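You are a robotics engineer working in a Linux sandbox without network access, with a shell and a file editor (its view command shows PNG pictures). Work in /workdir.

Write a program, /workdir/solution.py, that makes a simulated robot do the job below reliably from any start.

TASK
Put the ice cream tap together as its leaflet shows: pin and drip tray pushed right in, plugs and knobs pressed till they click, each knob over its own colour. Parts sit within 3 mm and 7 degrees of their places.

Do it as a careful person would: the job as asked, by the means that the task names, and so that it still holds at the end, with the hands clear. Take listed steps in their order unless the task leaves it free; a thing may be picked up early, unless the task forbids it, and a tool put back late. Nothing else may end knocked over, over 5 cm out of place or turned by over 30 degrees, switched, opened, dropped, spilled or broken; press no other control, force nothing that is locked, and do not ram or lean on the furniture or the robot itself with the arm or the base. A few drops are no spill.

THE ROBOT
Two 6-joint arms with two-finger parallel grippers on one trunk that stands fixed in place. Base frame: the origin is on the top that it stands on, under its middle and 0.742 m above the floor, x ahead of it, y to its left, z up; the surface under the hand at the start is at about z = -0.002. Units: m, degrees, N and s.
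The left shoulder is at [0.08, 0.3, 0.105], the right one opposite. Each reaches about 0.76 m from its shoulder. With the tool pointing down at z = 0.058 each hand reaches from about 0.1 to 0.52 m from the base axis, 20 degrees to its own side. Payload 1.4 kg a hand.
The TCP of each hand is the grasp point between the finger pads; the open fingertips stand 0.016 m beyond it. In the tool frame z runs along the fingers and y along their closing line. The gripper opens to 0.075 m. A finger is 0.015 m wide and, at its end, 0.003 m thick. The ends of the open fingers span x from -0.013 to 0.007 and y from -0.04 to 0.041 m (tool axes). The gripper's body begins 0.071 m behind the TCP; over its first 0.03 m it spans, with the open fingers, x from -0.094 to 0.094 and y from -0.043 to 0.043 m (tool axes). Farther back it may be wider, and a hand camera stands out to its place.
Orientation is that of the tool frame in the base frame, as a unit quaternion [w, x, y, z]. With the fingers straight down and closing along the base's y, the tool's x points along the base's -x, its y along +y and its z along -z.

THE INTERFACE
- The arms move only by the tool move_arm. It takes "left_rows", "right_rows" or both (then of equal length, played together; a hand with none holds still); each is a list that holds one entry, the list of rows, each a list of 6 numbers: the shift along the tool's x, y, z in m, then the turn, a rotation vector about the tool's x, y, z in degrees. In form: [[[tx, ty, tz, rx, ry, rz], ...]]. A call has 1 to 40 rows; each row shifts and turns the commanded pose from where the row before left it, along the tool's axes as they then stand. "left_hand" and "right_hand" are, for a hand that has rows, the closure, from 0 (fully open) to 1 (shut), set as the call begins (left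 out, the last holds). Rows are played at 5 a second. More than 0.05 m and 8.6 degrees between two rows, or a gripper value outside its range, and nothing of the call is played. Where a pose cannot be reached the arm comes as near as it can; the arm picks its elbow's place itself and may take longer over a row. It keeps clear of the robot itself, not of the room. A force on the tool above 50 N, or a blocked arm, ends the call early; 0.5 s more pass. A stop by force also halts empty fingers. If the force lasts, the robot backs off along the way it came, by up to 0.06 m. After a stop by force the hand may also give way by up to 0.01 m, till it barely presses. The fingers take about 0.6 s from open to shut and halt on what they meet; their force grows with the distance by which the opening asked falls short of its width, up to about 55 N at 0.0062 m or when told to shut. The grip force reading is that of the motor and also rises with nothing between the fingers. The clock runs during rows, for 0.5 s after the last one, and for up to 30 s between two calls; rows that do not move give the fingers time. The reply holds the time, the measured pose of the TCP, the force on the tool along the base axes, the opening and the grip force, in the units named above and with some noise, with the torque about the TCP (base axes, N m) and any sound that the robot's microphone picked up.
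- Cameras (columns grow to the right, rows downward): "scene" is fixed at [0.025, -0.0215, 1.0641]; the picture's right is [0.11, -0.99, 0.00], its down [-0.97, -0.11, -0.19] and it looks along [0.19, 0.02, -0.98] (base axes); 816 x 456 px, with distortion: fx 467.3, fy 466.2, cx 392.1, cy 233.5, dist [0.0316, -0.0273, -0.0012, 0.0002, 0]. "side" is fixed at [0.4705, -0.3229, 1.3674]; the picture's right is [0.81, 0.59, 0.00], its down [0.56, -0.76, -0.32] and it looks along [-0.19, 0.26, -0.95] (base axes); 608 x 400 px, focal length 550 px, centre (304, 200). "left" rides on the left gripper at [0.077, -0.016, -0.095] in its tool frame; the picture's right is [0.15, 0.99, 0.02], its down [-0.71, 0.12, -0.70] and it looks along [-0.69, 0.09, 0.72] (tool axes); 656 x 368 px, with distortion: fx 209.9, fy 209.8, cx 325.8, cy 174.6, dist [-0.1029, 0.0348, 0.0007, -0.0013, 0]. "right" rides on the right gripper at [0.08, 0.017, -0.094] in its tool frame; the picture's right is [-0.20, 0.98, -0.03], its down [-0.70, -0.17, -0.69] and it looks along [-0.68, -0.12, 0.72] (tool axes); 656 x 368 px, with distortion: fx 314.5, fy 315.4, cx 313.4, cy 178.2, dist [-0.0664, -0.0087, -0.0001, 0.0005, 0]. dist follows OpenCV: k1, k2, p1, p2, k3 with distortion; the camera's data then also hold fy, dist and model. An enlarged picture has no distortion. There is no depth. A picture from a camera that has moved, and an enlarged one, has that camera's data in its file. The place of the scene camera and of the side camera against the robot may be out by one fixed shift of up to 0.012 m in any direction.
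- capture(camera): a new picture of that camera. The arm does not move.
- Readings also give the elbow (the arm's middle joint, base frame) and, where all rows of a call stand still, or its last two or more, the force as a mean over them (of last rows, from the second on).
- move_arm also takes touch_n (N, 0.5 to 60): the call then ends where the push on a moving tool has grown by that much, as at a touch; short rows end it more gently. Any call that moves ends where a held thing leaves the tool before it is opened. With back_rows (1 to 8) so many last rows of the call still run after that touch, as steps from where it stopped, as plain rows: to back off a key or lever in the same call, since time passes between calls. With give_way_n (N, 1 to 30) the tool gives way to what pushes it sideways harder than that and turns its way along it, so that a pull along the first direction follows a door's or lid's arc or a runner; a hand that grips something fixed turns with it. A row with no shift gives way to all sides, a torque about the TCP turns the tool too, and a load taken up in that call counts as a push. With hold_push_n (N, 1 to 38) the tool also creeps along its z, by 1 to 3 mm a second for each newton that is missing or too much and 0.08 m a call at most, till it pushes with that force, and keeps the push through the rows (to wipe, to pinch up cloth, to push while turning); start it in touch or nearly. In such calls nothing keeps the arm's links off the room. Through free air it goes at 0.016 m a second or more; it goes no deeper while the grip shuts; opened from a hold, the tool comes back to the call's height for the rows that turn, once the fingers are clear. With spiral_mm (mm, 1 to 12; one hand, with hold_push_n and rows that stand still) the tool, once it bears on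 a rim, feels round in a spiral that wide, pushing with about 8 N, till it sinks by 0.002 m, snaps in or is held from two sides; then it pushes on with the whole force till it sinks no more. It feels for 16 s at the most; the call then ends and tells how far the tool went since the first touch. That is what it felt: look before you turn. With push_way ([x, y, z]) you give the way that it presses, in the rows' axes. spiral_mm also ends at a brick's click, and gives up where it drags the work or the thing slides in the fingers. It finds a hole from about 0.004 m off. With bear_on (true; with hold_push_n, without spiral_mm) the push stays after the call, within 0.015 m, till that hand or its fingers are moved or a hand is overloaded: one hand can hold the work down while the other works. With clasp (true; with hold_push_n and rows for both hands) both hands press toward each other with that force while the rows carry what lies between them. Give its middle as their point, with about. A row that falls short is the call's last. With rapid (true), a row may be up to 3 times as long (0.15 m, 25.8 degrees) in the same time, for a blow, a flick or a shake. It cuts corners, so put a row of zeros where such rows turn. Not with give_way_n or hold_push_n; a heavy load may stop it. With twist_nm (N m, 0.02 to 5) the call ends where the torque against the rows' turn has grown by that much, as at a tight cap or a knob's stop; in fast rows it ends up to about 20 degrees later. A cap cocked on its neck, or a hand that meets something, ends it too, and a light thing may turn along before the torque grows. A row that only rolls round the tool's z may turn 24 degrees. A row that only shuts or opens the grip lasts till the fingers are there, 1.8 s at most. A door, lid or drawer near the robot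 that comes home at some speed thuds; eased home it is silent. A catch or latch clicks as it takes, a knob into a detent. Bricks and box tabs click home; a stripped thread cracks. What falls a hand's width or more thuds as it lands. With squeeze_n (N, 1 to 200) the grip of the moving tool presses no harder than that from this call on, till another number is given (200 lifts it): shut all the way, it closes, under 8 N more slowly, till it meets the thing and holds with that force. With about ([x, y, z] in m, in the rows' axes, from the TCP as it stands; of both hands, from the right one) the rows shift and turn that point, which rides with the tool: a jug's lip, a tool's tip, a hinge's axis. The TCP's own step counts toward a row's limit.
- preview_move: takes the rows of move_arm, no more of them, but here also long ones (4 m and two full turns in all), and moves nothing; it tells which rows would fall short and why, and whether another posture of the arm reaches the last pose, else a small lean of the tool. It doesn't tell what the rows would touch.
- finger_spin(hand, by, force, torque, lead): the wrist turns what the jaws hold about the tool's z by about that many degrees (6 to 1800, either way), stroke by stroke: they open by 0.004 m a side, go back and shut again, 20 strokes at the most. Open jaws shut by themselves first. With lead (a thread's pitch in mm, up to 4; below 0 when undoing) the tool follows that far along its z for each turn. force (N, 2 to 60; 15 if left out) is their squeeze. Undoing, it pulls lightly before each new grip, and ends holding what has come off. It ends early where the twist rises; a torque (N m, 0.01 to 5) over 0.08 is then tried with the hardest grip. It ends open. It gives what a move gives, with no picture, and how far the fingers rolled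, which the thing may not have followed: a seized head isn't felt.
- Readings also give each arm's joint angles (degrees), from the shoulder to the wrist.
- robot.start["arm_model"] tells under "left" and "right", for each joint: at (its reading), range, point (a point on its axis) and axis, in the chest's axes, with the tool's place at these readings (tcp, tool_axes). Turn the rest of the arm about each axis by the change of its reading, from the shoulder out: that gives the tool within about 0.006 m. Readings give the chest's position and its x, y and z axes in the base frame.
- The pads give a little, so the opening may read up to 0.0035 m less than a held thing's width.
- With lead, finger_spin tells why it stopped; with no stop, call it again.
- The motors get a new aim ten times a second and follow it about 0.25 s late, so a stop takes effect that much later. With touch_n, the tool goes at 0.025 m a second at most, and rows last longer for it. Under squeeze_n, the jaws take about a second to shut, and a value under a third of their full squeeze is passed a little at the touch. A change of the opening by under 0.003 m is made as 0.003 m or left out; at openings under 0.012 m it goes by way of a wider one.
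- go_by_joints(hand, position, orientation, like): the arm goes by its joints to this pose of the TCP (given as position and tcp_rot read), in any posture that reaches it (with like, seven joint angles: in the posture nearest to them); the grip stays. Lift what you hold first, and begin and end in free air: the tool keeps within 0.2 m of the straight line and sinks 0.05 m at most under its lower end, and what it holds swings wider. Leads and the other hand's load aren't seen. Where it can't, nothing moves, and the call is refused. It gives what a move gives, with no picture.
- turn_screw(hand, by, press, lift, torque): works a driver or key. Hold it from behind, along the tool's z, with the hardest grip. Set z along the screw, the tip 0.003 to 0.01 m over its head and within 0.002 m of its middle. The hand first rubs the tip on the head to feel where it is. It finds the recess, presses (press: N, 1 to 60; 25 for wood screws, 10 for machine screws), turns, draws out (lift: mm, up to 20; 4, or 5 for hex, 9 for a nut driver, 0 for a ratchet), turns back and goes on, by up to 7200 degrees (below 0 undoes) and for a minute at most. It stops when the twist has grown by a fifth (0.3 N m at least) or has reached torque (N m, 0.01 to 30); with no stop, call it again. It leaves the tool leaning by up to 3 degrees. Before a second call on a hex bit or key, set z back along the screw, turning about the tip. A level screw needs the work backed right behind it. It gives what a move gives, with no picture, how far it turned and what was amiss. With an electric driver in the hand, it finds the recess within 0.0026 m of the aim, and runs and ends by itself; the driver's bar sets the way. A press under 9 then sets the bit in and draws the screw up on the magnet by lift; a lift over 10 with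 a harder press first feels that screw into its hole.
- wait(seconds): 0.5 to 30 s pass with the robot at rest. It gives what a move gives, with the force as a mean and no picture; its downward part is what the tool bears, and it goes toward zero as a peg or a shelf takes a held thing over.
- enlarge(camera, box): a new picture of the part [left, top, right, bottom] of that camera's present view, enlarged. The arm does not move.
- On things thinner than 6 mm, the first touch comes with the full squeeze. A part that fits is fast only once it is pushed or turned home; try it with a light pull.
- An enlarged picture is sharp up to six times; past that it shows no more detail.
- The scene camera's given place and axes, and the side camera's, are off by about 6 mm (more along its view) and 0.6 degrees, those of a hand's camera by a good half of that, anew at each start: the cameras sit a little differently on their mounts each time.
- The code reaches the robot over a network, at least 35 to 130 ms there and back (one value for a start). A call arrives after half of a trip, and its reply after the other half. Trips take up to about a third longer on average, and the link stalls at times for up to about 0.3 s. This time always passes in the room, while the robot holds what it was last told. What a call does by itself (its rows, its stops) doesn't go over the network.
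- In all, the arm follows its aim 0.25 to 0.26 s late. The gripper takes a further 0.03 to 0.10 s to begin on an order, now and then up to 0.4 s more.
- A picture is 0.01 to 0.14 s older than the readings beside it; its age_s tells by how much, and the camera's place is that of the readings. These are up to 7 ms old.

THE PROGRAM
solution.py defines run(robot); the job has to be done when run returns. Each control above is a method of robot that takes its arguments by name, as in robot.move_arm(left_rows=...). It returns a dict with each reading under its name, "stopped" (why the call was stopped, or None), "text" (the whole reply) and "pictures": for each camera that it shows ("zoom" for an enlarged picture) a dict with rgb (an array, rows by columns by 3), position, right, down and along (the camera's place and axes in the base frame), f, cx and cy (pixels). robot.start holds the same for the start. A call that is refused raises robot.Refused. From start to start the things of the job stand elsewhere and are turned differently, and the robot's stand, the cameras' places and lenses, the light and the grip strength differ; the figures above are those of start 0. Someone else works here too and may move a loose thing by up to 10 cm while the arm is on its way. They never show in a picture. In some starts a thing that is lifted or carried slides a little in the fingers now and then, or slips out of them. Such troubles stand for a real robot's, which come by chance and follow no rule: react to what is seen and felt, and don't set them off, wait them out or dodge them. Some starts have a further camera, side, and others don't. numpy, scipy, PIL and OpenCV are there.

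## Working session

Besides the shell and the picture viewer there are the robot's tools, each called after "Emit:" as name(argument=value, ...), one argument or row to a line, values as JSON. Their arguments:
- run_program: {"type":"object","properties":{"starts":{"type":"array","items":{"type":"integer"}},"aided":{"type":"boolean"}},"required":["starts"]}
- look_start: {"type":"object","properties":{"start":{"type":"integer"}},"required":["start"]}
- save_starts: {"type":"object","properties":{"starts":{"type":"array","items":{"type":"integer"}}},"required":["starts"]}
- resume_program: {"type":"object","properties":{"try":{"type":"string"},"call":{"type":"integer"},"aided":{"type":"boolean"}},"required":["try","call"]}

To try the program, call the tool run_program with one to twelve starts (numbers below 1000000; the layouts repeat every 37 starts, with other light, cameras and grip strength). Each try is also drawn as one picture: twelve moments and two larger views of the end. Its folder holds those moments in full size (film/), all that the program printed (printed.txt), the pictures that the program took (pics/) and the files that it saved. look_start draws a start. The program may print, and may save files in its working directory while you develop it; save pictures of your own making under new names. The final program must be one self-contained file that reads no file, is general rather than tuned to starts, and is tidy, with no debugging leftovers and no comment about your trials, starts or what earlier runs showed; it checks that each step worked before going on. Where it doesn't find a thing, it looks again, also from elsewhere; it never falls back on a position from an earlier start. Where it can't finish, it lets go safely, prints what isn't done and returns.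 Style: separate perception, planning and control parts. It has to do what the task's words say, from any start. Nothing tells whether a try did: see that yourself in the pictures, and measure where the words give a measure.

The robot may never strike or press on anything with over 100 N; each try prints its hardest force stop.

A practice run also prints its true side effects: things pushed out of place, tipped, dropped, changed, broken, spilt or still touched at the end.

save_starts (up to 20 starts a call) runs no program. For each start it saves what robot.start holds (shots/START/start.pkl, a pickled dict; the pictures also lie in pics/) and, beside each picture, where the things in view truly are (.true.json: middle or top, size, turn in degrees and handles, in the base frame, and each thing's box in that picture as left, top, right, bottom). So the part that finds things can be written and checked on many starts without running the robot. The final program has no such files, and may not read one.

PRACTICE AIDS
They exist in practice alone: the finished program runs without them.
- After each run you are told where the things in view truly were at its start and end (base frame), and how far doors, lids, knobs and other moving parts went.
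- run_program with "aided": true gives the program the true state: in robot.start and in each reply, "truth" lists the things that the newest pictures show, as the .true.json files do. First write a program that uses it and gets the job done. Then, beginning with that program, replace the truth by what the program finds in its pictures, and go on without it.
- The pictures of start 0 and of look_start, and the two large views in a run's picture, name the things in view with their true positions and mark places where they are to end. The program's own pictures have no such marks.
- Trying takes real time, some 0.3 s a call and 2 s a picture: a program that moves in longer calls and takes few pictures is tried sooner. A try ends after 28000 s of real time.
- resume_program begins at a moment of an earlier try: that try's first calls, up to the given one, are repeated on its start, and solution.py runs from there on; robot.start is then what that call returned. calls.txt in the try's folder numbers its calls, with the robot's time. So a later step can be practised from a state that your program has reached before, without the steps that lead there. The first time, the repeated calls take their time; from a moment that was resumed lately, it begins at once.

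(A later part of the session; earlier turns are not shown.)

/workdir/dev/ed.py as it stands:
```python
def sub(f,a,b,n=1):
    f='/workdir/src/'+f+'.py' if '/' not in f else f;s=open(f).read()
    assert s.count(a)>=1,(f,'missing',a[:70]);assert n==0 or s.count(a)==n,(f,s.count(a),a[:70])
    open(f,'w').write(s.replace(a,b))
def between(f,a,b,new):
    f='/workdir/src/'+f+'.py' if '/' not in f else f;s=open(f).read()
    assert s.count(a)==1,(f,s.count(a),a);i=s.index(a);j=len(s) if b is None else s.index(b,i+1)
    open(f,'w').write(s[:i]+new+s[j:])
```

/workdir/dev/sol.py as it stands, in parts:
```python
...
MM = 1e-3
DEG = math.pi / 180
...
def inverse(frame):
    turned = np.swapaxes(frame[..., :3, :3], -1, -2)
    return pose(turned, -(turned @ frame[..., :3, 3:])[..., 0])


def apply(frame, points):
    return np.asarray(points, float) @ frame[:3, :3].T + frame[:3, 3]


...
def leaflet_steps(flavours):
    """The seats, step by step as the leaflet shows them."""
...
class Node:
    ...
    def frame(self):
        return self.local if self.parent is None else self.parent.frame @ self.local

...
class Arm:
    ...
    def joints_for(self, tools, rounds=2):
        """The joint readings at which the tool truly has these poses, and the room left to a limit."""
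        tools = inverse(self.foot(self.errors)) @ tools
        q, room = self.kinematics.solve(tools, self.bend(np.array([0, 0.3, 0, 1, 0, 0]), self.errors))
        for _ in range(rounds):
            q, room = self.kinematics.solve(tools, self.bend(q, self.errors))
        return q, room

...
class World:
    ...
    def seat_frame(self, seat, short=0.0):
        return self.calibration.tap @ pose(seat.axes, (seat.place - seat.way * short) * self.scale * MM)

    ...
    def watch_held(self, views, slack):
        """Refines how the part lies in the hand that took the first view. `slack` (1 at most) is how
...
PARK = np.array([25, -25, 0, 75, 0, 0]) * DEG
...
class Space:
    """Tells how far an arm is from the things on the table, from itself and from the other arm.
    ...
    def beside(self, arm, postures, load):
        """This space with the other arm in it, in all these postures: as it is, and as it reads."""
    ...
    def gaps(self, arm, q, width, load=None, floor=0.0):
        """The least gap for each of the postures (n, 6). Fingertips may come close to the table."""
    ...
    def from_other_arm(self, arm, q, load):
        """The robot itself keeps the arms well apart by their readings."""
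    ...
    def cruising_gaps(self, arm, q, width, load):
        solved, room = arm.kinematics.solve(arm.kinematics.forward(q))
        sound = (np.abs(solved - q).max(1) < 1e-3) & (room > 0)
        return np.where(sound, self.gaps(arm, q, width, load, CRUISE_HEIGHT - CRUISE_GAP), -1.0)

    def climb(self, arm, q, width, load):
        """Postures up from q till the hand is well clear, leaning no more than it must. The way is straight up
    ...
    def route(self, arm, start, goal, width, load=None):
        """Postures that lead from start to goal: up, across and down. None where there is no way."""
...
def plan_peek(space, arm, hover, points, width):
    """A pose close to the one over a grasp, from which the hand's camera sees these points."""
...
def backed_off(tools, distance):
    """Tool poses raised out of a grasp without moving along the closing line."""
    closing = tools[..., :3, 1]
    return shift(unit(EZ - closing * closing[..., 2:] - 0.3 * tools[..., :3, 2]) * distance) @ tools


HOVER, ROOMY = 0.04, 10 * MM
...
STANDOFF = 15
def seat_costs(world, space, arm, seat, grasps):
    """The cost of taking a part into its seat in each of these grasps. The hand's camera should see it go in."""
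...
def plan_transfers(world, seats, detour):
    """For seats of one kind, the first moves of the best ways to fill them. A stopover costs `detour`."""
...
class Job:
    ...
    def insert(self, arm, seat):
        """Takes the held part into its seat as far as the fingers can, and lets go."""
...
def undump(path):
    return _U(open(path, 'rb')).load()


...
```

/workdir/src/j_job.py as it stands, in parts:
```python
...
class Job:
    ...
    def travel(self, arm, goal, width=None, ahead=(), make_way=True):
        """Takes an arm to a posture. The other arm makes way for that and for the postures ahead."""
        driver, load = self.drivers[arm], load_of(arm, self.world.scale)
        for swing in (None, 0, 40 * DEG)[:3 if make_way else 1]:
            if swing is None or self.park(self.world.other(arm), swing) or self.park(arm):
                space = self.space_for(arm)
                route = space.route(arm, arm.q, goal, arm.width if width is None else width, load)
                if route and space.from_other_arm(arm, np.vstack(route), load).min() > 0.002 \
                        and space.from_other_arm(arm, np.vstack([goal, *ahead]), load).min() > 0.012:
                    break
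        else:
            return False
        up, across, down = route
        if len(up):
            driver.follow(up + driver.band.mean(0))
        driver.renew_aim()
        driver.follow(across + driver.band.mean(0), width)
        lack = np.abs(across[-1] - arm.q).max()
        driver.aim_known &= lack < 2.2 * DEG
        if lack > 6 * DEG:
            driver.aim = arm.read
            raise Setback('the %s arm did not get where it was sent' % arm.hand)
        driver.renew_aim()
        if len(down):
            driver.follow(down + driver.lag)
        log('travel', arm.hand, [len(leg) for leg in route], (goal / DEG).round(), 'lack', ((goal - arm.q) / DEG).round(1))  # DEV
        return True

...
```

```bash
cd /workdir && cat src/h_planning.py
```

```text
from g_world import *

# ======================================================================================
# Planning: free space and ways through it
# ======================================================================================

# Balls (x, y, z, radius) in the tool's frame that cover a finger, with y from its pad, and the hand.
FINGER_BALLS = MM * np.array(
    [(4, 1.4, 13, 3), (-4, 1.4, 13, 3), (-6.5, 1.7, 11, 3), (4, 2, 7, 3), (-11, 2, 6, 3)]
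    + [(x, 2.5, 0, 5.5) for x in (2, -6, -14)] + [(x, 4, -10, 5.5) for x in (2, -10, -22)]
    + [(x, 7, -22, 9) for x in (0, -15, -30)] + [(x, 10, -34, 9) for x in (0, -20, -43)]
    + [(x, 13, -47, 14) for x in (-4, -30, -56)] + [(x, 14, -64, 21) for x in (-9, -44, -78)]
    + [(-18, 3, -5, 5.5), (-28, 5, -16, 5.5), (-37, 8.5, -28, 9), (-50, 11, -40, 9)])
HAND_BALLS = MM * np.array(
    [(x, y, -80, 21) for x in (-11, -46, -82) for y in (-32, 0, 32)]
    + [(-44, 0, z, 38) for z in (-120, -150, -185)] + [(-85, y, -104, 21) for y in (-14, 14)]
    + [(15, 0, -122, 21), (48, 0, -117, 21)])
POLE = np.array([(0.024, 0, 0), (-0.27, 0, 0.7)])
CRUISE_HEIGHT, CRUISE_GAP, WIDE_OPEN = 0.10, 20 * MM, 0.075
PARK = np.array([25, -25, 0, 75, 0, 0]) * DEG


def balls_of(arm, q, width, load=None, as_read=False):
    """Centres and radii of the balls that cover fingers, hand, forearm and load, for postures (n, 6)."""
    errors = arm.errors * (not as_read)
    camera = np.append(apply(arm.bracket, -12 * MM * EZ), 21 * MM)
    finger = FINGER_BALLS + [0, width / 2, 0, 0]
    held = np.zeros((0, 4)) if load is None else np.column_stack([load, np.full(len(load), 3 * MM)])
    hand = np.vstack([finger, finger * [1, -1, 1, 1], HAND_BALLS, camera, held])
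    tool, joints, axes = arm.kinematics.chain(q + arm.bend(q, errors))
    wrist, motor = joints[:, 4], joints[:, 4] + 56 * MM * axes[:, 4]
    forearm = [joints[:, 3] + share * (joints[:, 2] - joints[:, 3]) for share in (0, 0.25, 0.5, 0.75, 1)]
    centres = np.concatenate([apply_each(tool, hand[:, :3]), np.stack([motor, wrist, *forearm], 1)], 1)
    return apply(arm.foot(errors), centres), np.r_[hand[:, 3], 44 * MM, [55 * MM] * 6]


def self_gaps(arm, q, centres, radii):
    """The least gap from these balls to the arm's own upper arm, both arms' feet, the other's shoulder and the camera pole."""
    base, joints = arm.kinematics.base, arm.kinematics.chain(q)[1]
    upper = distance_to_line(centres[:, :-6], joints[:, 1:2], joints[:, 2:3]) - 0.044 - radii[:-6]
    beyond_feet = np.abs(np.stack([centres[..., 0], np.abs(centres[..., 1]), centres[..., 2]], -1) - np.abs(base) * [1, 1, 0])
    fixed = np.min([np.linalg.norm(np.maximum(beyond_feet - FOOT, 0), axis=-1) - 0.003,
                    distance_to_line(centres, base * [1, -1, 1], base * [1, -1, 2.5]) - 0.11,
                    distance_to_line(centres, *POLE) - 0.038], 0)
    return np.minimum(upper.min(1), (fixed - radii).min(1))


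def load_of(arm, scale):
    return apply(arm.held.in_hand, arm.held.kind.cover * scale * MM) if arm.held else None


def distance_to_line(points, start, end):
    run = end - start
    share = np.clip(((points - start) * run).sum(-1, keepdims=True) / (run * run).sum(-1, keepdims=True), 0, 1)
    return np.linalg.norm(points - start - share * run, axis=-1)


def joint_path(postures, step=1.5 * DEG):
    """Postures in even, small steps along straight legs in joint space."""
    legs = [np.linspace(a, b, int(norm(b - a) / step) + 2)[1:] for a, b in zip(postures, postures[1:])]
    return np.vstack([postures[:1]] + legs)


class Space:
    """Tells how far an arm is from the things on the table, from itself and from the other arm.
    The gaps err on the safe side; `leeway` takes so much of that off the arm, and `trim` off the clutter."""

    FAR = 35 * MM

    def __init__(self, world, without=None, leeway=0.0, trim=0.0):
        self.table, self.heights, self.leeway, self.mishaps = world.table, world.heights(without, trim), leeway, world.mishaps
        if world.overview is None and world.tap_known:
            self.heights = np.maximum(self.heights, self.feared(world))
        cells = np.argwhere(self.heights > 0)
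        tops = self.heights[tuple(cells.T)]
        counts = np.maximum((tops - cv2.erode(self.heights, disc(1))[tuple(cells.T)]) / CELL, 1).astype(int)
        depths = np.arange(counts.sum()) - np.repeat(np.cumsum(counts) - counts, counts)
        skin = np.repeat(place_of(cells, self.table) + EZ * tops[:, None], counts, 0) - EZ * CELL * depths[:, None]
        self.tree, self.balls, self.closeness = cKDTree(skin, balanced_tree=False), [], 0.0

    @staticmethod
    def feared(world):
        """Heights to keep above while there is no map: a leaflet may lean beside the tap or behind it."""
        x, y, _ = apply(inverse(world.calibration.tap), place_of(np.moveaxis(np.indices(MAP_SHAPE), 0, -1), 0)).T
        return np.clip(2.2 * (x - np.where(np.abs(y) < 0.13, 0.09, -0.04)), 0, LEAFLET_HEIGHT).T * (x.T < 0.26)

    def beside(self, arm, postures, load):
        """This space with the other arm in it, in all these postures: as it is, and as it reads."""
        space = copy.copy(self)
        space.balls = []
        for as_read in (False, True):
            centres, radii = balls_of(arm, np.array(postures), WIDE_OPEN, None if as_read else load, as_read)
            upper = arm.kinematics.base + np.linspace(0, 0.8, 5)[:, None] * (centres[:, -1:] - arm.kinematics.base)
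            centres, radii = np.concatenate([centres, upper], 1), np.append(radii, radii[-5:])
            space.balls.append((centres.reshape(-1, 3), np.tile(radii, len(centres))))
        return space

    def gaps(self, arm, q, width, load=None, floor=0.0):
        """The least gap for each of the postures (n, 6). Fingertips may come close to the table."""
        centres, radii = balls_of(arm, q, width, load)
        heights = centres[..., 2] - self.table
        gaps = (heights - radii - floor) * np.where((radii < 6 * MM) & (floor == 0), 3, 1)
        gaps[heights < self.heights[cell_of(centres)]] = -0.01
        read = balls_of(arm, q, WIDE_OPEN, as_read=True)
        own = np.minimum(self_gaps(arm, q, centres, radii) + 5 * MM, self_gaps(arm, q, *read)) + self.leeway
        least = np.minimum(gaps.min(1), own).clip(max=self.FAR)
        for radius in np.unique(radii)[::-1]:
            live = least > 0
            near = self.tree.query(centres[live][:, radii == radius], distance_upper_bound=radius + self.FAR, eps=0.05)[0]
            least[live] = np.minimum(least[live], near.min(1) - radius + min(self.leeway, radius / 2))
        return np.minimum(least, self.from_other_arm(arm, q, load)) if self.balls else least

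    def from_other_arm(self, arm, q, load):
        """The robot itself keeps the arms well apart by their readings."""
        gaps = []
        for as_read, (others, sizes) in enumerate(self.balls):
            centres, radii = balls_of(arm, q, WIDE_OPEN, None if as_read else load, as_read)
            near = np.min([cKDTree(others[sizes == size]).query(centres, distance_upper_bound=size + 0.14)[0] - size
                           for size in np.unique(sizes)], 0)
            gaps.append((near - radii).min(1) - (0.042 if as_read else 0.012))
        return np.min(gaps, 0) + self.closeness

    def costs(self, arm, tools, width, load=None):
        """How awkward it is to go through each series of tool poses (poses, ..., 4, 4); inf where impossible.
        Postures like those in which the present step has already failed count as awkward."""
        flat = tools.reshape(len(tools), -1, 4, 4)
        costs = np.full(flat.shape[1], np.inf)
        extremes = np.array([(-0.095, 0, -0.05), (0, 0.05, -0.07), (0, -0.05, -0.07), arm.bracket[:3, 3]])
        live = np.flatnonzero((flat[..., 2, :3] @ extremes.T + flat[..., 2, 3:]).min((0, 2)) > self.table)
        q, room = arm.joints_for(flat[:, live], 1)
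        room = np.minimum(room, 80 * DEG - np.abs(q[..., 4])).min(0)
        live, q, room = live[room > 2 * DEG], q[:, room > 2 * DEG], room[room > 2 * DEG]
        if len(live):
            gap = np.full(len(live), np.inf)
            for postures in q:
                gap[gap > 0] = np.minimum(gap[gap > 0], self.gaps(arm, postures[gap > 0], width, load))
            costs[live] = np.where(gap > 0.5 * MM, 5 * np.exp(-gap / 0.004) + np.exp(-gap / 0.012), np.inf)
            costs[live] += 3 * np.exp(-room / (4 * DEG))
            for posture in [posture for owner, posture in self.mishaps if owner is arm]:
                costs[live] += 3 * np.exp(-((q - posture) ** 2).sum(2).min(0) / (25 * DEG) ** 2)
        return costs.reshape(tools.shape[1:-2])

    def cruising_gaps(self, arm, q, width, load):
        solved, room = arm.kinematics.solve(arm.kinematics.forward(q))
        sound = (np.abs(solved - q).max(1) < 1e-3) & (room > 0)
        return np.where(sound, self.gaps(arm, q, width, load, CRUISE_HEIGHT - CRUISE_GAP), -1.0)

    def climb(self, arm, q, width, load):
        """Postures up from q till the hand is well clear, leaning no more than it must. The way is straight up
        unless a slant passes things by more."""
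        tool, rises = arm.tool_at(q), np.arange(0.015, 0.25, 0.015)[:, None, None]
        leans = Rotation.from_rotvec(np.outer(np.arange(0, 70, 2) * DEG, np.cross(level(q[0]), EZ))).as_matrix()
        enough, best = min(self.gaps(arm, q[None], width, load)[0] - 2 * MM, 8 * MM), (-np.inf, None)
        for slant in [0 * EZ, *(0.5 * ring(q[0] + np.arange(3, 9) * math.pi / 3))]:
            postures, room = arm.joints_for(pose(leans @ tool[:3, :3], tool[:3, 3] + EZ * rises + slant * (rises - 0.015)))
            path = np.array([q] + [row[free.argmax()] for row, free in zip(postures, room > 2 * DEG) if free.any()])
            lacks = np.minimum(self.cruising_gaps(arm, path, width, load) - CRUISE_GAP - 3 * MM, 0)
            path = path[:lacks.argmax() + 1]
            merit = lacks.max() + 3 * min(self.gaps(arm, path, width, load).min() - enough, 0)
            if merit > best[0] + 2 * MM:
                best = merit, path
            if merit > -3 * MM:
                break
        return best[1]

    def route(self, arm, start, goal, width, load=None):
        """Postures that lead from start to goal: up, across and down. None where there is no way."""
        up, down = (self.climb(arm, q, width, load) for q in (start, goal))
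        ends, chance = np.array([up[-1], down[-1]]), np.random.default_rng(0)
        needed = min(CRUISE_GAP, self.cruising_gaps(arm, ends, width, load).min() - 3 * MM)
        if needed < 2 * MM:
            return None
        vias = ends[0] + chance.random((150, 1)).round(1) * (ends[1] - ends[0])
        vias += chance.normal([0, -12, -14, 0, 0, 0], [14, 12, 14, 18, 18, 30], (150, 6)) * DEG * chance.uniform(0.2, 1.8, (150, 1))
        vias = vias[np.abs(vias[:, 4]) < 75 * DEG]
        nodes = np.vstack([ends, vias[self.cruising_gaps(arm, vias, width, load) > needed + 8 * MM]])
        lengths = np.linalg.norm((nodes[:, None] - nodes) * [1, 1, 1, 0.6, 0.6, 0.4], axis=2) + 0.3
        passed = set()
        for _ in range(150):
            before, legs = dijkstra(lengths, indices=1, return_predecessors=True)[1], [0]
            while legs[-1] not in (1, -9999):
                legs.append(before[legs[-1]])
            if legs[-1] != 1:
                break
            for a, b in set(zip(legs, legs[1:])) - passed:
                if self.cruising_gaps(arm, joint_path(nodes[[a, b]], 2 * DEG), width, load).min() > needed:
                    passed.add((a, b))
                else:
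                    lengths[a, b] = lengths[b, a] = 0
            if passed >= set(zip(legs, legs[1:])):
                return up[1:], np.vstack([nodes[legs[1:]], down[-2:1:-1]]), down[:-1][1::-1]
        return None


# ======================================================================================
# Planning: looks, grasps and pushes
# ======================================================================================


def plan_looks(space, arm, points, blockers, dislike, distances=(0.2, 0.25, 0.32, 0.42)):
    """Postures from which the hand's camera sees these points, the best first. `dislike` rates lines of sight."""
    mount = arm.mount()
    gaze = mount[:3, :3] @ unit([0, -0.28, 1])
    facing, dip, distance, roll = np.meshgrid(np.arange(0, 360, 15) * DEG, np.arange(20, 90, 13) * DEG, distances,
                                              np.arange(-180, 180, 22.5) * DEG, indexing='ij')
    axes = tool_axes(facing, math.pi / 2 - dip) @ rot_about(2, roll) @ rot_between(gaze, EZ)
    axes, distance = axes.reshape(-1, roll.shape[-1], 3, 3), distance[..., 0].ravel()
    sights = axes[:, 0] @ gaze
    eyes = points.mean(0) - sights * distance[:, None]
    q, room = arm.joints_for(pose(axes, eyes[:, None] - axes @ mount[:3, 3]), 1)
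    costs = np.where((room > 4 * DEG) & (np.abs(q[..., 4]) < 70 * DEG), 0.25 * np.linalg.norm(q - arm.q, axis=-1), np.inf)
    costs += (dislike(sights) + 5 * distance)[:, None]
    rated = []
    for k in np.argsort(costs.min(1))[:np.isfinite(costs.min(1)).sum()]:
        if len(rated) >= 3 and costs[k].min() > sorted(cost for cost, _ in rated)[2]:
            break
        rolls = np.isfinite(costs[k])
        gaps = space.cruising_gaps(arm, q[k, rolls], arm.width, None)
        if gaps.max() > CRUISE_GAP + 3 * MM:
            hidden = first_hit(blockers, eyes[k], points - eyes[k]) < 0.99
            for centres, radii in space.balls[:1]:
                hidden |= (distance_to_line(centres, eyes[k], points[:, None]) < radii * (radii > 0.03)).any(1)
            totals = np.where(gaps > CRUISE_GAP + 3 * MM, costs[k, rolls] - 20 * gaps, np.inf)
            rated.append((totals.min() + 5 * hidden.mean(), q[k, rolls][totals.argmin()]))
    return [posture for _, posture in sorted(rated, key=lambda pair: pair[0])[:3]]


def plan_peek(space, arm, hover, points, width):
    """A pose close to the one over a grasp, from which the hand's camera sees these points."""
    lens, mount = arm.lens, arm.mount()
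    back, up, lean = (a.ravel() for a in np.meshgrid(np.arange(0, 0.13, 0.02), [0, 0.02, 0.045], np.arange(-30, 11, 10) * DEG))
    turned = hover @ pose(rot_about(1, -lean))
    peeks = shift(np.outer(back, unit(np.cross(EZ, hover[:3, 1]))) + np.outer(up, EZ)) @ turned
    local = apply_each(inverse(peeks @ mount), points)
    flat = local[..., :2] / np.maximum(local[..., 2:], 1e-3)
    unseen = (flat[..., 1] < max(0.06 - lens['cy'] / lens['f'], -0.7)) | (flat[..., 1] > 0.02) | (np.abs(flat[..., 0]) > 0.8)
    halfway = np.array([blend(hover, peek, 0.5) for peek in peeks])
    costs = space.costs(arm, np.array([peeks, halfway]), width) + 4 * unseen.mean(1) + 8 * (back + up) + np.abs(lean)
    return peeks[costs.argmin()] if np.isfinite(costs.min()) else hover


def unlike(sights_so_far, dip=45 * DEG):
    """Dislike of lines of sight that are close to earlier ones, or far from this steepness."""
    def dislike(sights):
        alike = np.max([np.zeros(len(sights))] + [(sights @ earlier) ** 2 for earlier in sights_so_far], 0)
        return 3 * alike ** 2 + 2 * (np.arcsin(-sights[:, 2]) - dip) ** 2
    return dislike


def grasps_of(kind, scale):
    """Tool poses in a part's frame: (ways to hold it, turns of the part that look the same, 4, 4)."""
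    facings = {TRAY: [-90, 90], LEVER: range(0, 360, 15)}.get(kind, [0])
    leans = {TRAY: range(-30, 41, 10), VALVE: range(-100, 101, 10), LEVER: range(-90, 91, 15),
             PIN: range(-130, 131, 10)}.get(kind, range(-180, 180, 10))
    ways = np.array([pose(tool_axes(facing * DEG, lean * DEG), grip * scale * MM)
                     for grip in kind.grips for facing in facings for lean in leans])
    return kind.turns @ (ways @ inverse(PINCH))[:, None]


def backed_off(tools, distance):
    """Tool poses raised out of a grasp without moving along the closing line."""
    closing = tools[..., :3, 1]
    return shift(unit(EZ - closing * closing[..., 2:] - 0.3 * tools[..., :3, 2]) * distance) @ tools


HOVER, ROOMY = 0.04, 10 * MM


def table_costs(space, arm, tools, width):
    """The cost of gripping something on the table in each of these poses, coming with the fingers that wide."""
    slant = np.abs(tools[..., 2, 1])
    costs = np.full(slant.shape, np.inf)
    upright = tools[slant < 0.3]
    costs[slant < 0.3] = space.costs(arm, np.array([upright, backed_off(upright, HOVER)]), width)
    return costs + 12 * slant ** 2 + 1 + tools[..., 2, 2]


STANDOFF = 15


def seat_costs(world, space, arm, seat, grasps):
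    """The cost of taking a part into its seat in each of these grasps. The hand's camera should see it go in."""
    last = world.seat_frame(seat, seat.release) @ grasps
    stages = [world.seat_frame(seat, seat.entry + STANDOFF) @ grasps, last, backed_off(last, 0.02)]
    if seat.entry - seat.release > 30:
        stages.append(world.seat_frame(seat, (seat.entry + seat.release) / 2) @ grasps)
    space = copy.copy(space)
    space.leeway += 8 * MM * (seat.kind is TRAY)
    width = seat.kind.width * world.scale * MM
    costs = space.costs(arm, np.array(stages), width + ROOMY)
    free = np.isfinite(costs)
    costs[free] = np.maximum(costs[free], space.costs(arm, last[None, free], width))
    mouth = world.seat_frame(seat, seat.entry + 4)
    middle = apply(mouth, (seat.lead + np.clip(seat.kind.middle - seat.lead, -12, 12)) * world.scale * MM)
    costs[free] += 1.5 * (first_hit(world.blockers(arm.held), middle, (mouth @ grasps[free] @ arm.mount())[:, :3, 3] - middle) < 1)
    return costs + 0.5 * (1 + last[..., 2, 2]) + 3 * last[..., 2, 1] ** 2


def plan_seating(world, arm, seat):
    """Of the held part's poses in the hand that look the same, the one in which it is best seated, or None."""
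    options = arm.held.in_hand @ inverse(arm.held.kind.turns)
    for leeway in (0, 2 * MM):
        costs = seat_costs(world, Space(world, leeway=leeway), arm, seat, inverse(options))
        if np.isfinite(costs.min()):
            return options[costs.argmin()]
    return None


def stopovers(world, space, kind, count=6):
    """Poses in which a part may be put down on roomy, bare places near the arms, with the risk of each."""
    taken = world.covered | (space.heights > 0)
    room = ndimage.distance_transform_edt(~taken) * CELL - min(kind.radius, 30) * MM
    places = place_of(np.moveaxis(np.indices(MAP_SHAPE), 0, -1), world.table)
    reaches = np.array([np.linalg.norm((places - arm.kinematics.base)[..., :2], axis=2) for arm in world.arms])
    merit = np.minimum(room, 0.06) - 0.15 * np.maximum(reaches.max(0), 0.38)
    merit[(room < 0.01) | (reaches.min(0) < 0.17) | (reaches.min(0) > 0.46)] = -np.inf
    options = []
    while count and np.isfinite(merit.max()):
        spot = places.reshape(-1, 3)[merit.argmax()]
        merit[np.linalg.norm(places - spot, axis=2) < 0.07] = -np.inf
        poses = [(kind.resting(rest, spot, yaw, world.scale), 2.0 * (kind is PLUG and rest == 1))
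                 for rest in range(len(kind.rests)) for yaw in kind.yaws(rest, 36 * DEG)]
        poses = [option for option in poses if not taken[cell_of(apply(option[0], kind.cover * world.scale * MM))].any()]
        options, count = options + poses, count - bool(poses)
    return options


def plan_put_down(world, arm, frames):
    """The tool's pose that puts the held part into the easiest of these poses on the table, or None.
    Where the hand cannot, the part is let go a little higher or askew."""
    part, space = arm.held, Space(world)
    upright = (frames[:, None] @ part.kind.turns @ inverse(part.in_hand)).reshape(-1, 4, 4) @ PINCH
    for tilt, lift in itertools.product((0, 15, -15, 30, -30, 50, -50, 90, -90), (0, 4 * MM, 8 * MM)):
        tools = upright @ pose(rot_about(1, tilt * DEG)) @ inverse(PINCH)
        if tilt:
            tools[:, 2, 3] += world.table - apply_each(tools, load_of(arm, world.scale))[..., 2].min(1)
        costs = table_costs(space, arm, shift((lift + 2 * MM) * EZ) @ tools, arm.width + 2 * ROOMY)
        if np.isfinite(costs.min()):
            return shift(lift * EZ) @ tools[costs.argmin()]
    return None


class Transfer:
    """One pick and where it leads: to a seat, or first to one of some poses on the table to be grasped afresh.
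    The part is `width` wide in the grasp, and the fingers come with `margin` to spare on each side."""

    def __init__(self, cost, part, seat, arm, grasp, stopover, width, margin=ROOMY):
        self.cost, self.part, self.seat, self.arm, self.grasp, self.stopover = cost, part, seat, arm, grasp, stopover
        self.width, self.margin = width, margin


# Ever bolder ways to get at a part: the trim and the leeway of the space (mm), and how far askew (degrees)
# and off the part's middle (mm) the fingers come.
TIGHT_FITS = ((0, 0, 0, 0), (4, 2, 0, 0), (4, 2, 12, 0), (8, 3, 0, 0), (8, 3, 0, 3), (8, 4, 12, 0), (8, 4, 24, 0), (8, 5, 0, 7),
              (10, 8, 0, 3), (10, 8, 12, 3), (10, 8, 0, 8), (10, 8, 24, 7), (14, 12, 0, 8), (14, 12, 24, 8), (14, 18, 12, 0))


def plan_rescue(world, part, seat):
    """The first move for a part that lies too tightly for a useful grasp: any grasp that gets it to a roomy place.
    If need be, the fingers turn or shift the part as they meet it."""
    kind, size = part.kind, world.scale * MM
    families = [(grasps_of(kind, world.scale).reshape(-1, 4, 4), kind.width * size)]
    length, flat, middle = np.ptp(kind.skin[:, 2]) * size, part.frame, part.middle(world.scale)
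    if kind is VALVE:
        families.append((kind.twin(world.scale) @ families[0][0], kind.width * size))
    if abs(part.frame[2, 2]) < 0.5 and kind.fold == ROUND:
        flat = turned_about(flat, rot_between(flat[:3, 2], flat[:3, 2] * [1, 1, 0]), middle)
        families.append((shift(-EZ * size * (40 if kind is VALVE else 4)) @ families[0][0], kind.width * size))
        if length < 0.05:
            axes = rot_about(2, np.arange(0, 360, 5) * DEG)[:, None] @ rot_about(0, np.array([-90, 90]) * DEG)
            families.append((pose(axes.reshape(-1, 3, 3), EZ * length / 2) @ inverse(PINCH), length))
    frames = [frame for frame, risk in stopovers(world, Space(world), kind) if not risk]
    for trim, leeway, askew, aside in TIGHT_FITS:
        space, options = Space(world, part, leeway * MM, trim * MM), []
        for (grasps, width), arm, turn, side, lift, margin in itertools.product(
                families, world.arms, {askew, -askew}, {aside, -aside}, (0, 4 * MM), (5 * MM, ROOMY)[:1 if aside else 2]):
            tools = shift(lift * EZ) @ turned_about(flat, rot_about(2, turn * DEG), middle) @ grasps @ shift(side * MM * EY)
            spare = margin + 0.011 * askew * DEG
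            costs = table_costs(space, arm, tools, width + 2 * spare) + (lift > 0) + (margin < ROOMY)
            options.append(Transfer(costs.min(), part, seat, arm, inverse(part.frame) @ tools[costs.argmin()], frames, width, spare))
        best = min(options, key=lambda option: option.cost)
        if np.isfinite(best.cost):
            return [best]
    return []


def plan_transfers(world, seats, detour):
    """For seats of one kind, the first moves of the best ways to fill them. A stopover costs `detour`."""
    kind, scale = seats[0].kind, world.scale
    grasps, parts = grasps_of(kind, scale), world.loose(kind)
    space, width = Space(world, parts[0] if len(parts) == 1 else None), kind.width * scale * MM
    picks = np.array([[table_costs(Space(world, part), arm, part.frame @ grasps, width + 2 * ROOMY) for arm in world.arms]
                      for part in parts])
    onward = np.array([[[seat_costs(world, space, arm, seat, grasps).min(1)] for arm in world.arms] for seat in seats])
    if np.isinf(onward).all():
        return []
    stops = [None]

    def best_transfers():
        totals = picks.min(3)[:, None, :, None] + onward
        transfers = []
        for i, j in zip(*linear_sum_assignment(np.minimum(totals.min((2, 3, 4)), 99))):
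            hand, stop, way = np.unravel_index(totals[i, j].argmin(), totals.shape[2:])
            grasp = grasps[way, picks[i, hand, way].argmin()]
            transfers.append(Transfer(totals[i, j].min(), parts[i], seats[j], world.arms[hand], grasp, stops[stop], width))
        return transfers

    options = stopovers(world, space, kind) if max(t.cost for t in best_transfers()) > detour + 2 else []
    if options:
        stops += [[frame] for frame, _ in options]
        tools = np.array(stops[1:])[:, None] @ grasps
        tolls = detour + np.array([risk for _, risk in options])
        there = np.array([table_costs(space, arm, tools, width + 2 * ROOMY).min(2) for arm in world.arms])
        left = tolls + (there + onward).min((1, 3))
        again = (there + left[:, None, :, None]).min(2, keepdims=True)
        left = np.minimum(left, tolls + (there + again).min((1, 3)))
        onward = np.concatenate([onward, there + left[:, None, :, None]], 2)
    return [transfer for transfer in best_transfers() if np.isfinite(transfer.cost)] or plan_rescue(world, parts[0], seats[0])


FINGERTIPS = MM * corners((-5.9, -2.7, 16), (7, 2.7, 16))[::2]


def plan_push(world, part, point, way, length):
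    """The arm, the pose of its fingers at the first touch and their opening, for pushing a point along a way.
    The fingers are shut, but for the tray, which runs straight only when pushed at two points."""
    space, best = Space(world, part), (np.inf, None, None)
    if part.kind is TRAY:
        facings, leans = np.meshgrid([0, math.pi], np.arange(10, 71, 5) * DEG)
        axes, width = tool_axes(heading(way) + facings, leans * np.cos(facings)).reshape(-1, 3, 3), 0.065
    else:
        tilt, side, roll = (a.ravel() * DEG for a in np.meshgrid(range(0, 66, 5), range(0, 360, 20), range(0, 360, 30)))
        across = np.cross(way, EZ if abs(way[2]) < 0.9 else EX)
        axes = np.column_stack([across, np.cross(way, across), way]) @ rot_about(2, side) @ rot_about(1, tilt)
        axes, width = axes @ rot_about(2, roll), 0.0
    tips = FINGERTIPS @ np.swapaxes(axes, 1, 2)
    foremost = np.exp((tips @ way) / MM)
    touch = (tips * foremost[..., None]).sum(1) / foremost.sum(1, keepdims=True)
    tools = pose(axes, point - touch)
    stages = np.array([shift(way * ahead) @ tools for ahead in (length, -0.015)])
    whole = Space(world)
    for arm in world.arms:
        costs = space.costs(arm, stages, width)
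        live = np.flatnonzero(np.isfinite(costs))
        if len(live):
            q = arm.joints_for(tools[live], 1)[0]
            _, joints, hinges = arm.kinematics.chain(q)
            levers = np.cross(hinges[:, 3:], point - joints[:, 3:]) @ way
            totals = costs[live] + (100 if way[2] else 30) * (levers ** 2).sum(1) + 0.1 * np.abs(q[:, 5])
            totals += whole.costs(arm, stages[1:, live], width)
            totals[arm.joints_for(shift(way * (length + 0.03)) @ tools[live], 1)[1] < 0] = np.inf
            best = min(best, (totals.min(), arm, tools[live[totals.argmin()]]), key=lambda option: option[0])
    return *best[1:], width
```

```bash
cd /workdir && cat src/c_models.py | sed -n 55,130p; cat > dev/t_seat.py <<'EOF'
import sys; sys.path.insert(0,'/workdir/dev')
from sol import *
for path,y in ((sys.argv[1],float(sys.argv[2])),):
    w,args,kw=undump(path)
    views=args[0]; arm=views[0].arm
    w.watch_held(*args,**kw)
    seat=[s for st in leaflet_steps(w.flavours) for s in st if s.kind.name==arm.held.kind.name and s.place[1]==y][0]
    print('scale',w.scale)
    options = arm.held.in_hand @ inverse(arm.held.kind.turns)
    for lee in (0,2,3,4,6):
        print(lee, seat_costs(w,Space(w,leeway=lee*MM),arm,seat,inverse(options)).round(1))
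    for sh in (seat.entry+STANDOFF, seat.release):
        q,room=arm.joints_for(w.seat_frame(seat,sh)@inverse(options),1)
        print('room',(room/DEG).round(0)); print('q5',(q[:,4]/DEG).round(0))
        ok=room>0
        print('gaps',(Space(w).gaps(arm,q[ok],0.03)/MM).round(1))
EOF
python3 dev/t_seat.py runs/026_start88/dbg/0231_watch_held.pkl -55; python3 dev/t_seat.py runs/026_start88/dbg/0383_watch_held.pkl 55; ls runs/026_start89/dbg | grep "^04[01]"
```

```text
    `grips` are the points at which to pinch it, and `width` is its width there."""

    def __init__(self, name, shapes, middle, fold, rests, grips, width):
        self.name, self.shapes, self.fold = name, shapes, fold
        self.grips, self.width = np.array(grips, float), width
        self.colour = next((shape.colour for shape in shapes if shape.colour not in (None, 'shade')), None)
        self.skin = skin_of(shapes)
        outlines = np.concatenate([shape.edges(900 * level(k * math.pi / 3), 4)[0] for shape in shapes for k in range(3)])
        self.cover = outlines[np.unique(np.floor(outlines / 11), axis=0, return_index=True)[1]]
        self.middle = middle * EZ
        self.radius = float(np.linalg.norm(self.skin - self.middle, axis=1).max())
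        self.rests = [rot_about(1, y * DEG) @ rot_about(0, x * DEG) for x, y in rests]
        self.turns = spin(np.arange(fold) * 2 * math.pi / fold)

    def resting(self, rest, place, yaw, scale):
        """Its pose when it lies with its middle over a place on the table."""
        turn = rot_about(2, yaw) @ self.rests[rest]
        lift = -((self.skin - self.middle) @ self.rests[rest][2]).min()
        return pose(turn, place + (EZ * lift - turn @ self.middle) * scale * MM)

    def twin(self, scale):
        """The change of its pose that is hardest to see: a round part's ends swapped, any other turned half round."""
        return pose(rot_about(0, math.pi), EZ * self.skin[:, 2].max() * scale * MM) if self.fold == ROUND else spin(math.pi)

    def yaws(self, rest, step):
        """The turns on the table in which it looks different."""
        upright = abs(self.rests[rest][2, 2]) > 0.9
        return spaced(0, 2 * math.pi / (self.fold if upright else 1), step)


ROUND = 24
VALVE = Kind('valve', [Round([(0, 10.9), (1.8, 12.9), (56.4, 12.9), (56.4, 5.9), (69, 5.9), (69, 12.9), (84.9, 12.9),
                              (86.2, 11.6)], 'blue'), Stripe(10.4, 12.9), Stripe(40.4, 12.9)],
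             43, ROUND, [(0, 0), (0, 90)], [(0, 0, 76)], 26)
PLUG = Kind('plug', [Round([(0, 7), (1, 7.9), (22.3, 7.9), (22.3, 10.8), (37.5, 10.8), (38.5, 9.8)], 'orange')],
            21, ROUND, [(0, 83), (0, 0), (0, 180)], [(0, 0, 30.5)], 21.6)
KNOBS = {flavour: Kind(flavour + ' knob', [Round([(0, 12.1), (0.4, 12.5), (30, 12.5), (34, 8.5)], flavour, True),
                                           Mouth((0, 0, 0), -EZ, 5.7, None)],
                       17, ROUND, [(0, 90), (0, 0), (0, 180)], [(0, 0, 17)], 25)
         for flavour in FLAVOURS}
LEVER = Kind('lever', [Box((-12, -10, 0), (12, 10, 20), None, 1), Box((11, -5.7, 6.4), (26.5, 5.7, 13), None, 1),
                       Round([(20, 6), (SHOULDER, 6), (SHOULDER, 4.3), (62.5, 4.4), (64, 3.2)], None, True),
                       Mouth((0, 10, 10), EY, 3.35, 'shade'), Mouth((0, -10, 10), -EY, 3.35, 'shade', 1.6, 1.6)],
             12, 1, [(0, 0), (90, 0), (-90, 0), (0, -90)], [(0, 0, 42)], 12)
LEVER_BERTH = [Round([(25, 10), (68, 10)], None)]
PIN = Kind('pin', [Round([(0, 1.6), (6, 3), (149.5, 3)], None), Prism(octagon(9.9, 149.5), octagon(9.9, 174), 'black')],
           162, 8, [(0, 87.5)], [(0, 0, 162), (0, 0, 166)], 18.3)
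TRAY = Kind('drip tray', [Box((-34, -80.3, 0), (34, 80.3, 20.5), 'black', 3.5, creases=False)],
            10, 2, [(0, 0)], [(-32.5, y, 14) for y in (0, -25, 25)], 3.2)
STOCK = {TRAY: 1, VALVE: 3, PLUG: 2, **dict.fromkeys(KNOBS.values(), 1), PIN: 1, LEVER: 3}


class Seat:
    """A part's place in the tap, and the way into it. Counted back from home, the part first meets the
    tap at `entry`, stays in by itself from `caught` on, and is let go at `release`. `lead` is its end
    that goes in first; `tail` is where it is pushed. It is carried in `lift` above what it will lie on."""

    def __init__(self, kind, place, way, entry, caught, release, lead, tail, axes=None, clicks=False, lift=0.0):
        self.kind, self.place, self.way, self.axes, self.clicks = kind, np.array(place, float), way, axes, clicks
        self.entry, self.caught, self.release, self.lift = entry, caught, release, lift
        self.lead, self.tail = np.array(lead, float), np.array(tail, float)
        across = EX if way[1] else EY
        self.sideways = np.array([across, np.cross(way, across) * (kind.fold > 2)])
        self.part, self.done, self.clicked = None, False, False


def leaflet_steps(flavours):
    """The seats, step by step as the leaflet shows them."""
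    return [[Seat(VALVE, (0, y, TOP - 52), -EZ, 52, 40, 0, (0, 0, 0), (0, 0, 86)) for y in ROWS],
            [Seat(PLUG, (PLUG_X, y, TOP - 22.3), -EZ, 22.3, 17, 7.5, (0, 0, 0), (0, 0, 38.5), clicks=True)
             for y in ROWS[::2]],
            [Seat(LEVER, (HINGE_X, y, TOP), EX, 25, 2.5, 0, (20, 0, 10), (-12, 0, 12), lift=0.7) for y in ROWS],
            [Seat(PIN, (HINGE_X, 73.3, TOP + HINGE_Z), EY, 149.5, 12, 7, (0, 0, 0), (0, 0, 174), rot_about(0, math.pi / 2))],
            [Seat(KNOBS[flavour], (HINGE_X, y, TOP + 56.2), -EZ, 8, 4.5, 2, (0, 0, 0), (0, 0, 34), clicks=True)
             for y, flavour in zip(ROWS, flavours)],
            [Seat(TRAY, (-43, 0, PLATE), EX, 50, 43.5, 42, (34, 0, 10), (-34, 0, 11), lift=2.0)]]
held 0.64 80 [ 2.2 -0.3 -1.2 -0.1  0.1  0.3] [ 20.  42.  42. -13. -12.  -9.   2.]
scale 0.96462196074282
0 [inf inf inf inf inf inf inf inf inf inf inf inf inf inf inf inf inf inf inf inf inf inf inf inf]
2 [inf inf inf inf inf inf inf inf inf inf inf inf inf inf inf inf inf inf inf inf inf inf inf inf]
3 [inf inf inf inf inf inf inf inf inf inf inf inf inf inf inf inf inf inf inf inf inf inf inf inf]
4 [8.1 inf inf inf inf inf inf inf inf inf inf inf inf inf inf inf inf inf inf inf inf inf inf inf]
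6 [6.4 inf inf inf inf inf inf inf inf inf inf inf inf inf inf inf inf inf inf inf inf inf inf inf]
room [   3. -139. -294. -378. -449. -509. -554. -583. -594. -585. -558. -514. -456. -388. -308. -164.    2.   18.   25.   29.   30.   29.   26.   19.]
q5 [ 69.  78.  71.  59.  47.  35.  23.  11.  -1. -12. -24. -36. -48. -61. -73. -82. -74. -59. -41. -22.  -2.  18.  37.  54.]
gaps [  9.7  10.2 -15.1 -10.  -10.  -10.  -19.1  -1.8   8.3]
room [   7. -127. -283. -369. -440. -500. -545. -574. -585. -577. -550. -506. -447. -378. -298. -151.    6.   20.   27.   31.   32.   31.   27.   20.]
q5 [ 70.  78.  71.  59.  47.  35.  23.  11.  -1. -12. -24. -36. -48. -61. -73. -82. -74. -59. -41. -22.  -2.  18.  37.  54.]
gaps [ -2.9   6.4 -15.  -10.  -10.  -10.  -10.  -10.  -10. ]
held 0.58 50 [-1.1 -0.2  0.7 -0.3  6.6 -0.3] [ 17.  27.  11. -22. -15. -18. -31.]
scale 0.963617519219916
0 [inf inf inf inf inf inf inf inf inf inf inf inf inf inf inf inf inf inf inf inf inf inf inf inf]
2 [inf inf inf inf inf inf inf inf inf inf inf inf inf inf inf inf inf inf inf inf inf inf inf inf]
3 [inf inf inf inf inf inf inf inf inf inf inf inf inf inf inf inf inf inf inf inf inf inf inf inf]
4 [inf inf inf inf inf inf inf inf inf inf inf inf inf inf inf inf inf inf inf inf inf inf inf inf]
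6 [inf inf inf inf inf inf inf inf inf inf inf inf inf inf inf inf inf inf inf inf inf inf inf inf]
room [   0.  -15.  -90. -163. -230. -288. -333. -363. -378. -377. -359. -325. -278. -219. -150.  -75.   -1.   -3.  -22.  -40.  -56.  -53.  -37.  -20.]
q5 [ 38.  41.  41.  37.  31.  25.  17.   9.   1.  -7. -15. -22. -30. -37. -42. -45. -45. -41. -33. -22.  -8.   7.  20.  31.]
gaps [8.4]
room [   0.   -1.  -75. -149. -216. -274. -319. -350. -365. -364. -345. -312. -264. -204. -135.  -61.    5.   -3.  -22.  -40.  -56.  -53.  -37.  -19.]
q5 [ 38.  42.  41.  37.  31.  25.  17.   9.   1.  -7. -15. -22. -30. -37. -42. -45. -45. -41. -33. -22.  -8.   7.  20.  31.]
gaps [-1.8  6.6]
0410_held.jpg
0410_watch_held.pkl
0417_ck.pkl
0417_seated.jpg
0417_watch_seated.pkl
```

```bash
cd /workdir && cat > dev/t_way.py <<'EOF'
import sys; sys.path.insert(0,'/workdir/dev')
from sol import *
job=undump('runs/026_start89/dbg/0417_ck.pkl'); w=job.world
seats=[s for s in job.steps[2] if not s.part]
ts=plan_transfers(w,seats,2.5)
for t in ts:
    arm,part=t.arm,t.part; kind=part.kind
    planned=part.frame@t.grasp
    points,width=apply(part.frame,kind.cover*w.scale*MM),t.width+2*t.margin
    peek=plan_peek(Space(w),arm,backed_off(planned,HOVER),points,width)
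    qs=arm.joints_for(np.array([peek,backed_off(planned,HOVER),planned]))[0]
    print(t.seat.place,arm.hand,round(t.cost,1),part.frame[:3,3],(qs/DEG).round())
    other=w.other(arm)
    for swing in (0,40):
        sp=Space(w).beside(other,[(PARK+swing*DEG*np.eye(6)[0])*other.mirror],None)
        print('  swing',swing,'other',sp.from_other_arm(arm,qs,None).round(3),'gaps',sp.gaps(arm,qs,width).round(3))
        d=sp.climb(arm,qs[0],width,None); print('  climb',len(d),sp.cruising_gaps(arm,d,width,None).round(3), sp.route(arm,arm.q,qs[0],width) is not None)
EOF
python3 dev/t_way.py
```

```text
[-33.  -55.  114.6] right 0.8 [ 0.312 -0.312 -0.01 ] [[-15. -24.  45.  46.  19. -30.]
 [-11. -20.  43.  43.  18. -26.]
 [-10. -17.  51.  32.  17. -26.]]
  swing 0 other [inf inf inf] gaps [0.026 0.017 0.008]
  climb 3 [-0.006  0.009  0.024] True
  swing 40 other [inf inf inf] gaps [0.026 0.017 0.008]
  climb 3 [-0.006  0.009  0.024] True
[-33.    0.  114.6] left 2.7 [ 0.087 -0.169 -0.01 ] [[-83.   8.  25.  12. -10.   8.]
 [-84.  12.  20.  13. -10.   8.]
 [-85.  17.  24.   4. -10.   7.]]
  swing 0 other [0.031 0.011 0.011] gaps [0.017 0.011 0.006]
  climb 4 [-0.007  0.008  0.023  0.026] True
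  swing 40 other [ 0.011 -0.007 -0.002] gaps [ 0.011 -0.007 -0.002]
  climb 10 [-0.007  0.005  0.007  0.012  0.012  0.014  0.019  0.02   0.022  0.026] True
```

```bash
cd /workdir && for d in runs/0{19,20,21,22,23,24,25,26}_start*; do f=$d/dbg/log.txt; [ -f $f ] || continue; grep -n "SETBACK.*\(left the tool\|slipped out\)" $f | while IFS=: read n rest; do echo "$(basename $d) $(echo $rest | cut -c1-75) || $(head -$n $f | grep 'picked' | tail -1 | cut -c1-40) || $(head -$n $f | grep -v '!!\|SETBACK\|  tap' | tail -1 | cut -c1-50) || $(grep FINISH $f | cut -c1-50)"; done; done
```

```text
020_start7 [66 162s] SETBACK the right arm was stopped: stopped in row 3 (right hand): || [64 160s] picked valve miss 1.1 width 27 || [64 160s] picked valve miss 1.1 width 27.0 || [1561 2654s] FINISH ['lever', 'pin', 'vanilla knob
021_start13 [174 337s] SETBACK the left arm was stopped: stopped in row 4 (left hand):  || [173 336s] picked valve miss 0.7 width 2 || [173 336s] picked valve miss 0.7 width 24.7 || [1532 2759s] FINISH []
021_start13 [1376 2467s] SETBACK the right arm was stopped: stopped in row 4 (right han || [1370 2458s] picked drip tray miss 1.3 w || [1373 2461s] held 0.72 69 [ 0.1 -0.  -0.2  0.1 -0. || [1532 2759s] FINISH []
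022_start4 [1081 1729s] SETBACK the right arm was stopped: stopped in row 4 (right han || [1073 1713s] picked drip tray miss 0.9 w || [1078 1722s] travel left [8, 1, 0] [ 25. -25.   0. || [1237 2021s] FINISH []
023_start56 [955 1463s] SETBACK the right arm was stopped: stopped in row 4 (right hand || [949 1453s] picked drip tray miss 1.2 wi || [952 1456s] held 0.78 68 [ 0.2  0.  -0.5 -0.2 -0.4 || [1536 2543s] FINISH ['drip tray']
024_start40 [549 838s] SETBACK the left arm was stopped: stopped in row 19 (right hand) || [540 815s] picked lever miss 0.7 width 1 || [548 833s] travel right [5, 2, 2] [ 47.   8.  -3.  || [1421 2268s] FINISH []
024_start56 [684 1151s] SETBACK the right arm was stopped: stopped in row 4 (right hand || [683 1149s] picked pin miss 0.7 width 18 || [683 1149s] picked pin miss 0.7 width 18.0 || [1252 2006s] FINISH []
026_start86 [897 1397s] SETBACK the drip tray has slipped out of the fingers || [895 1395s] picked drip tray miss 0.2 wi || [895 1395s] picked drip tray miss 0.2 width 0.0 || [1041 1645s] FINISH []
026_start87 [947 1468s] SETBACK the left arm was stopped: stopped in row 10 (left hand) || [940 1455s] picked vanilla knob miss 0.9 || [945 1463s] travel right [1, 1, 0] [-25. -25.   0. || [1165 1811s] FINISH []
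```

```bash
cd /workdir && cat runs/026_start88/printed.txt | cut -c1-200; tail -2 runs/026_start88/calls.txt | cut -c1-300; cat > /tmp/e2.py <<'EOF'
import sys; sys.path.insert(0,'/workdir/dev')
from ed import *
sub('j_job','for swing in (None, 0, 40 * DEG)[:3 if make_way else 1]:','for swing in (None, 0, 40 * DEG, -25 * DEG) if make_way else (None,):')
sub('h_planning','for leeway in (0, 2 * MM):\n        costs = seat_costs','for leeway in (0, 2 * MM, 4 * MM):\n        costs = seat_costs')
EOF
sed -i 's/for swing in (0,40)/for swing in (0,40,-25)/' dev/t_way.py; python3 dev/t_way.py | tail -2; cat build.py | head -60
```

```text
Setback: the plug cannot be seated as it is held
Setback: the plug cannot be seated as it is held
The tap is put together.
1132 1866.0 s move_arm
1133 1869.2 s move_arm
  swing -25 other [0.046 0.026 0.018] gaps [0.017 0.013 0.006]
  climb 4 [-0.007  0.008  0.023  0.033] True
"""python3 build.py [final] [key=value ...]"""
import sys,glob,re,ast
final='final' in sys.argv
opts={a.split('=')[0]:(int(a.split('=')[1]) if a.split('=')[1].isdigit() else a.split('=')[1]) for a in sys.argv[1:] if '=' in a}
parts=[]
for f in sorted(glob.glob('/workdir/src/*.py')):
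    L=[l for l in open(f).read().split('\n') if not re.match(r'from [a-z]_\w+ import \*',l) and not (final and l.endswith('# DEV'))]
    parts.append('\n'.join(L).strip('\n'))
s='\n\n\n'.join(parts)+'\n'
if not final:
    s="import os\nos.environ['OMP_NUM_THREADS']=os.environ['OPENBLAS_NUM_THREADS']='1'\n"+s+open('/workdir/dev/harness.py').read().replace('__OPTS__',repr(opts))
    open('/workdir/dev/sol.py','w').write(s)
ast.parse(s)
if 'lib' not in sys.argv: open('/workdir/solution.py','w').write(s)
print(len(s.split('\n')),'lines')
if 'lib' not in sys.argv: exec(open('/workdir/dev/lint.py').read())
```

```bash
cd /workdir && sed -i '/h_planning/d' /tmp/e2.py && python3 /tmp/e2.py && python3 build.py && rm -rf /tmp/src_027 && cp -r src /tmp/src_027 && df -h /workdir | tail -1
```

```text
3023 lines
/dev/vda        252G   66G   16G  82% /
```

```bash
cd /workdir && du -sh runs; du -sh runs/026_start78/*; for r in 0{01,02,03,04,05,06,07,08,09,10,11,12,13,14,15,16,17,18,19,20,21,22}; do rm -rf runs/${r}_start*/pics; done; rm -f runs/0{0,1}*_start*/dbg/*_{recognise,watch_held,watch_seated}.pkl; du -sh runs; df -h /workdir | tail -1
```

```text
64G	runs
24K	runs/026_start78/calls.txt
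701M	runs/026_start78/dbg
3.2M	runs/026_start78/film
1.5M	runs/026_start78/film.png
70M	runs/026_start78/pics
4.0K	runs/026_start78/printed.txt
160K	runs/026_start78/solution.py
62G	runs
/dev/vda        252G   64G   18G  78% /
```

```bash
cd /workdir && rm -f runs/02[0-5]_start*/dbg/*_{recognise,watch_held,watch_seated}.pkl; rm -f runs/0{0,1}*_start*/dbg/*_ck.pkl runs/02[0-3]_start*/dbg/*_ck.pkl; du -sh runs; df -h /workdir | tail -1
```

```text
24G	runs
/dev/vda        252G   26G   56G  32% /
```

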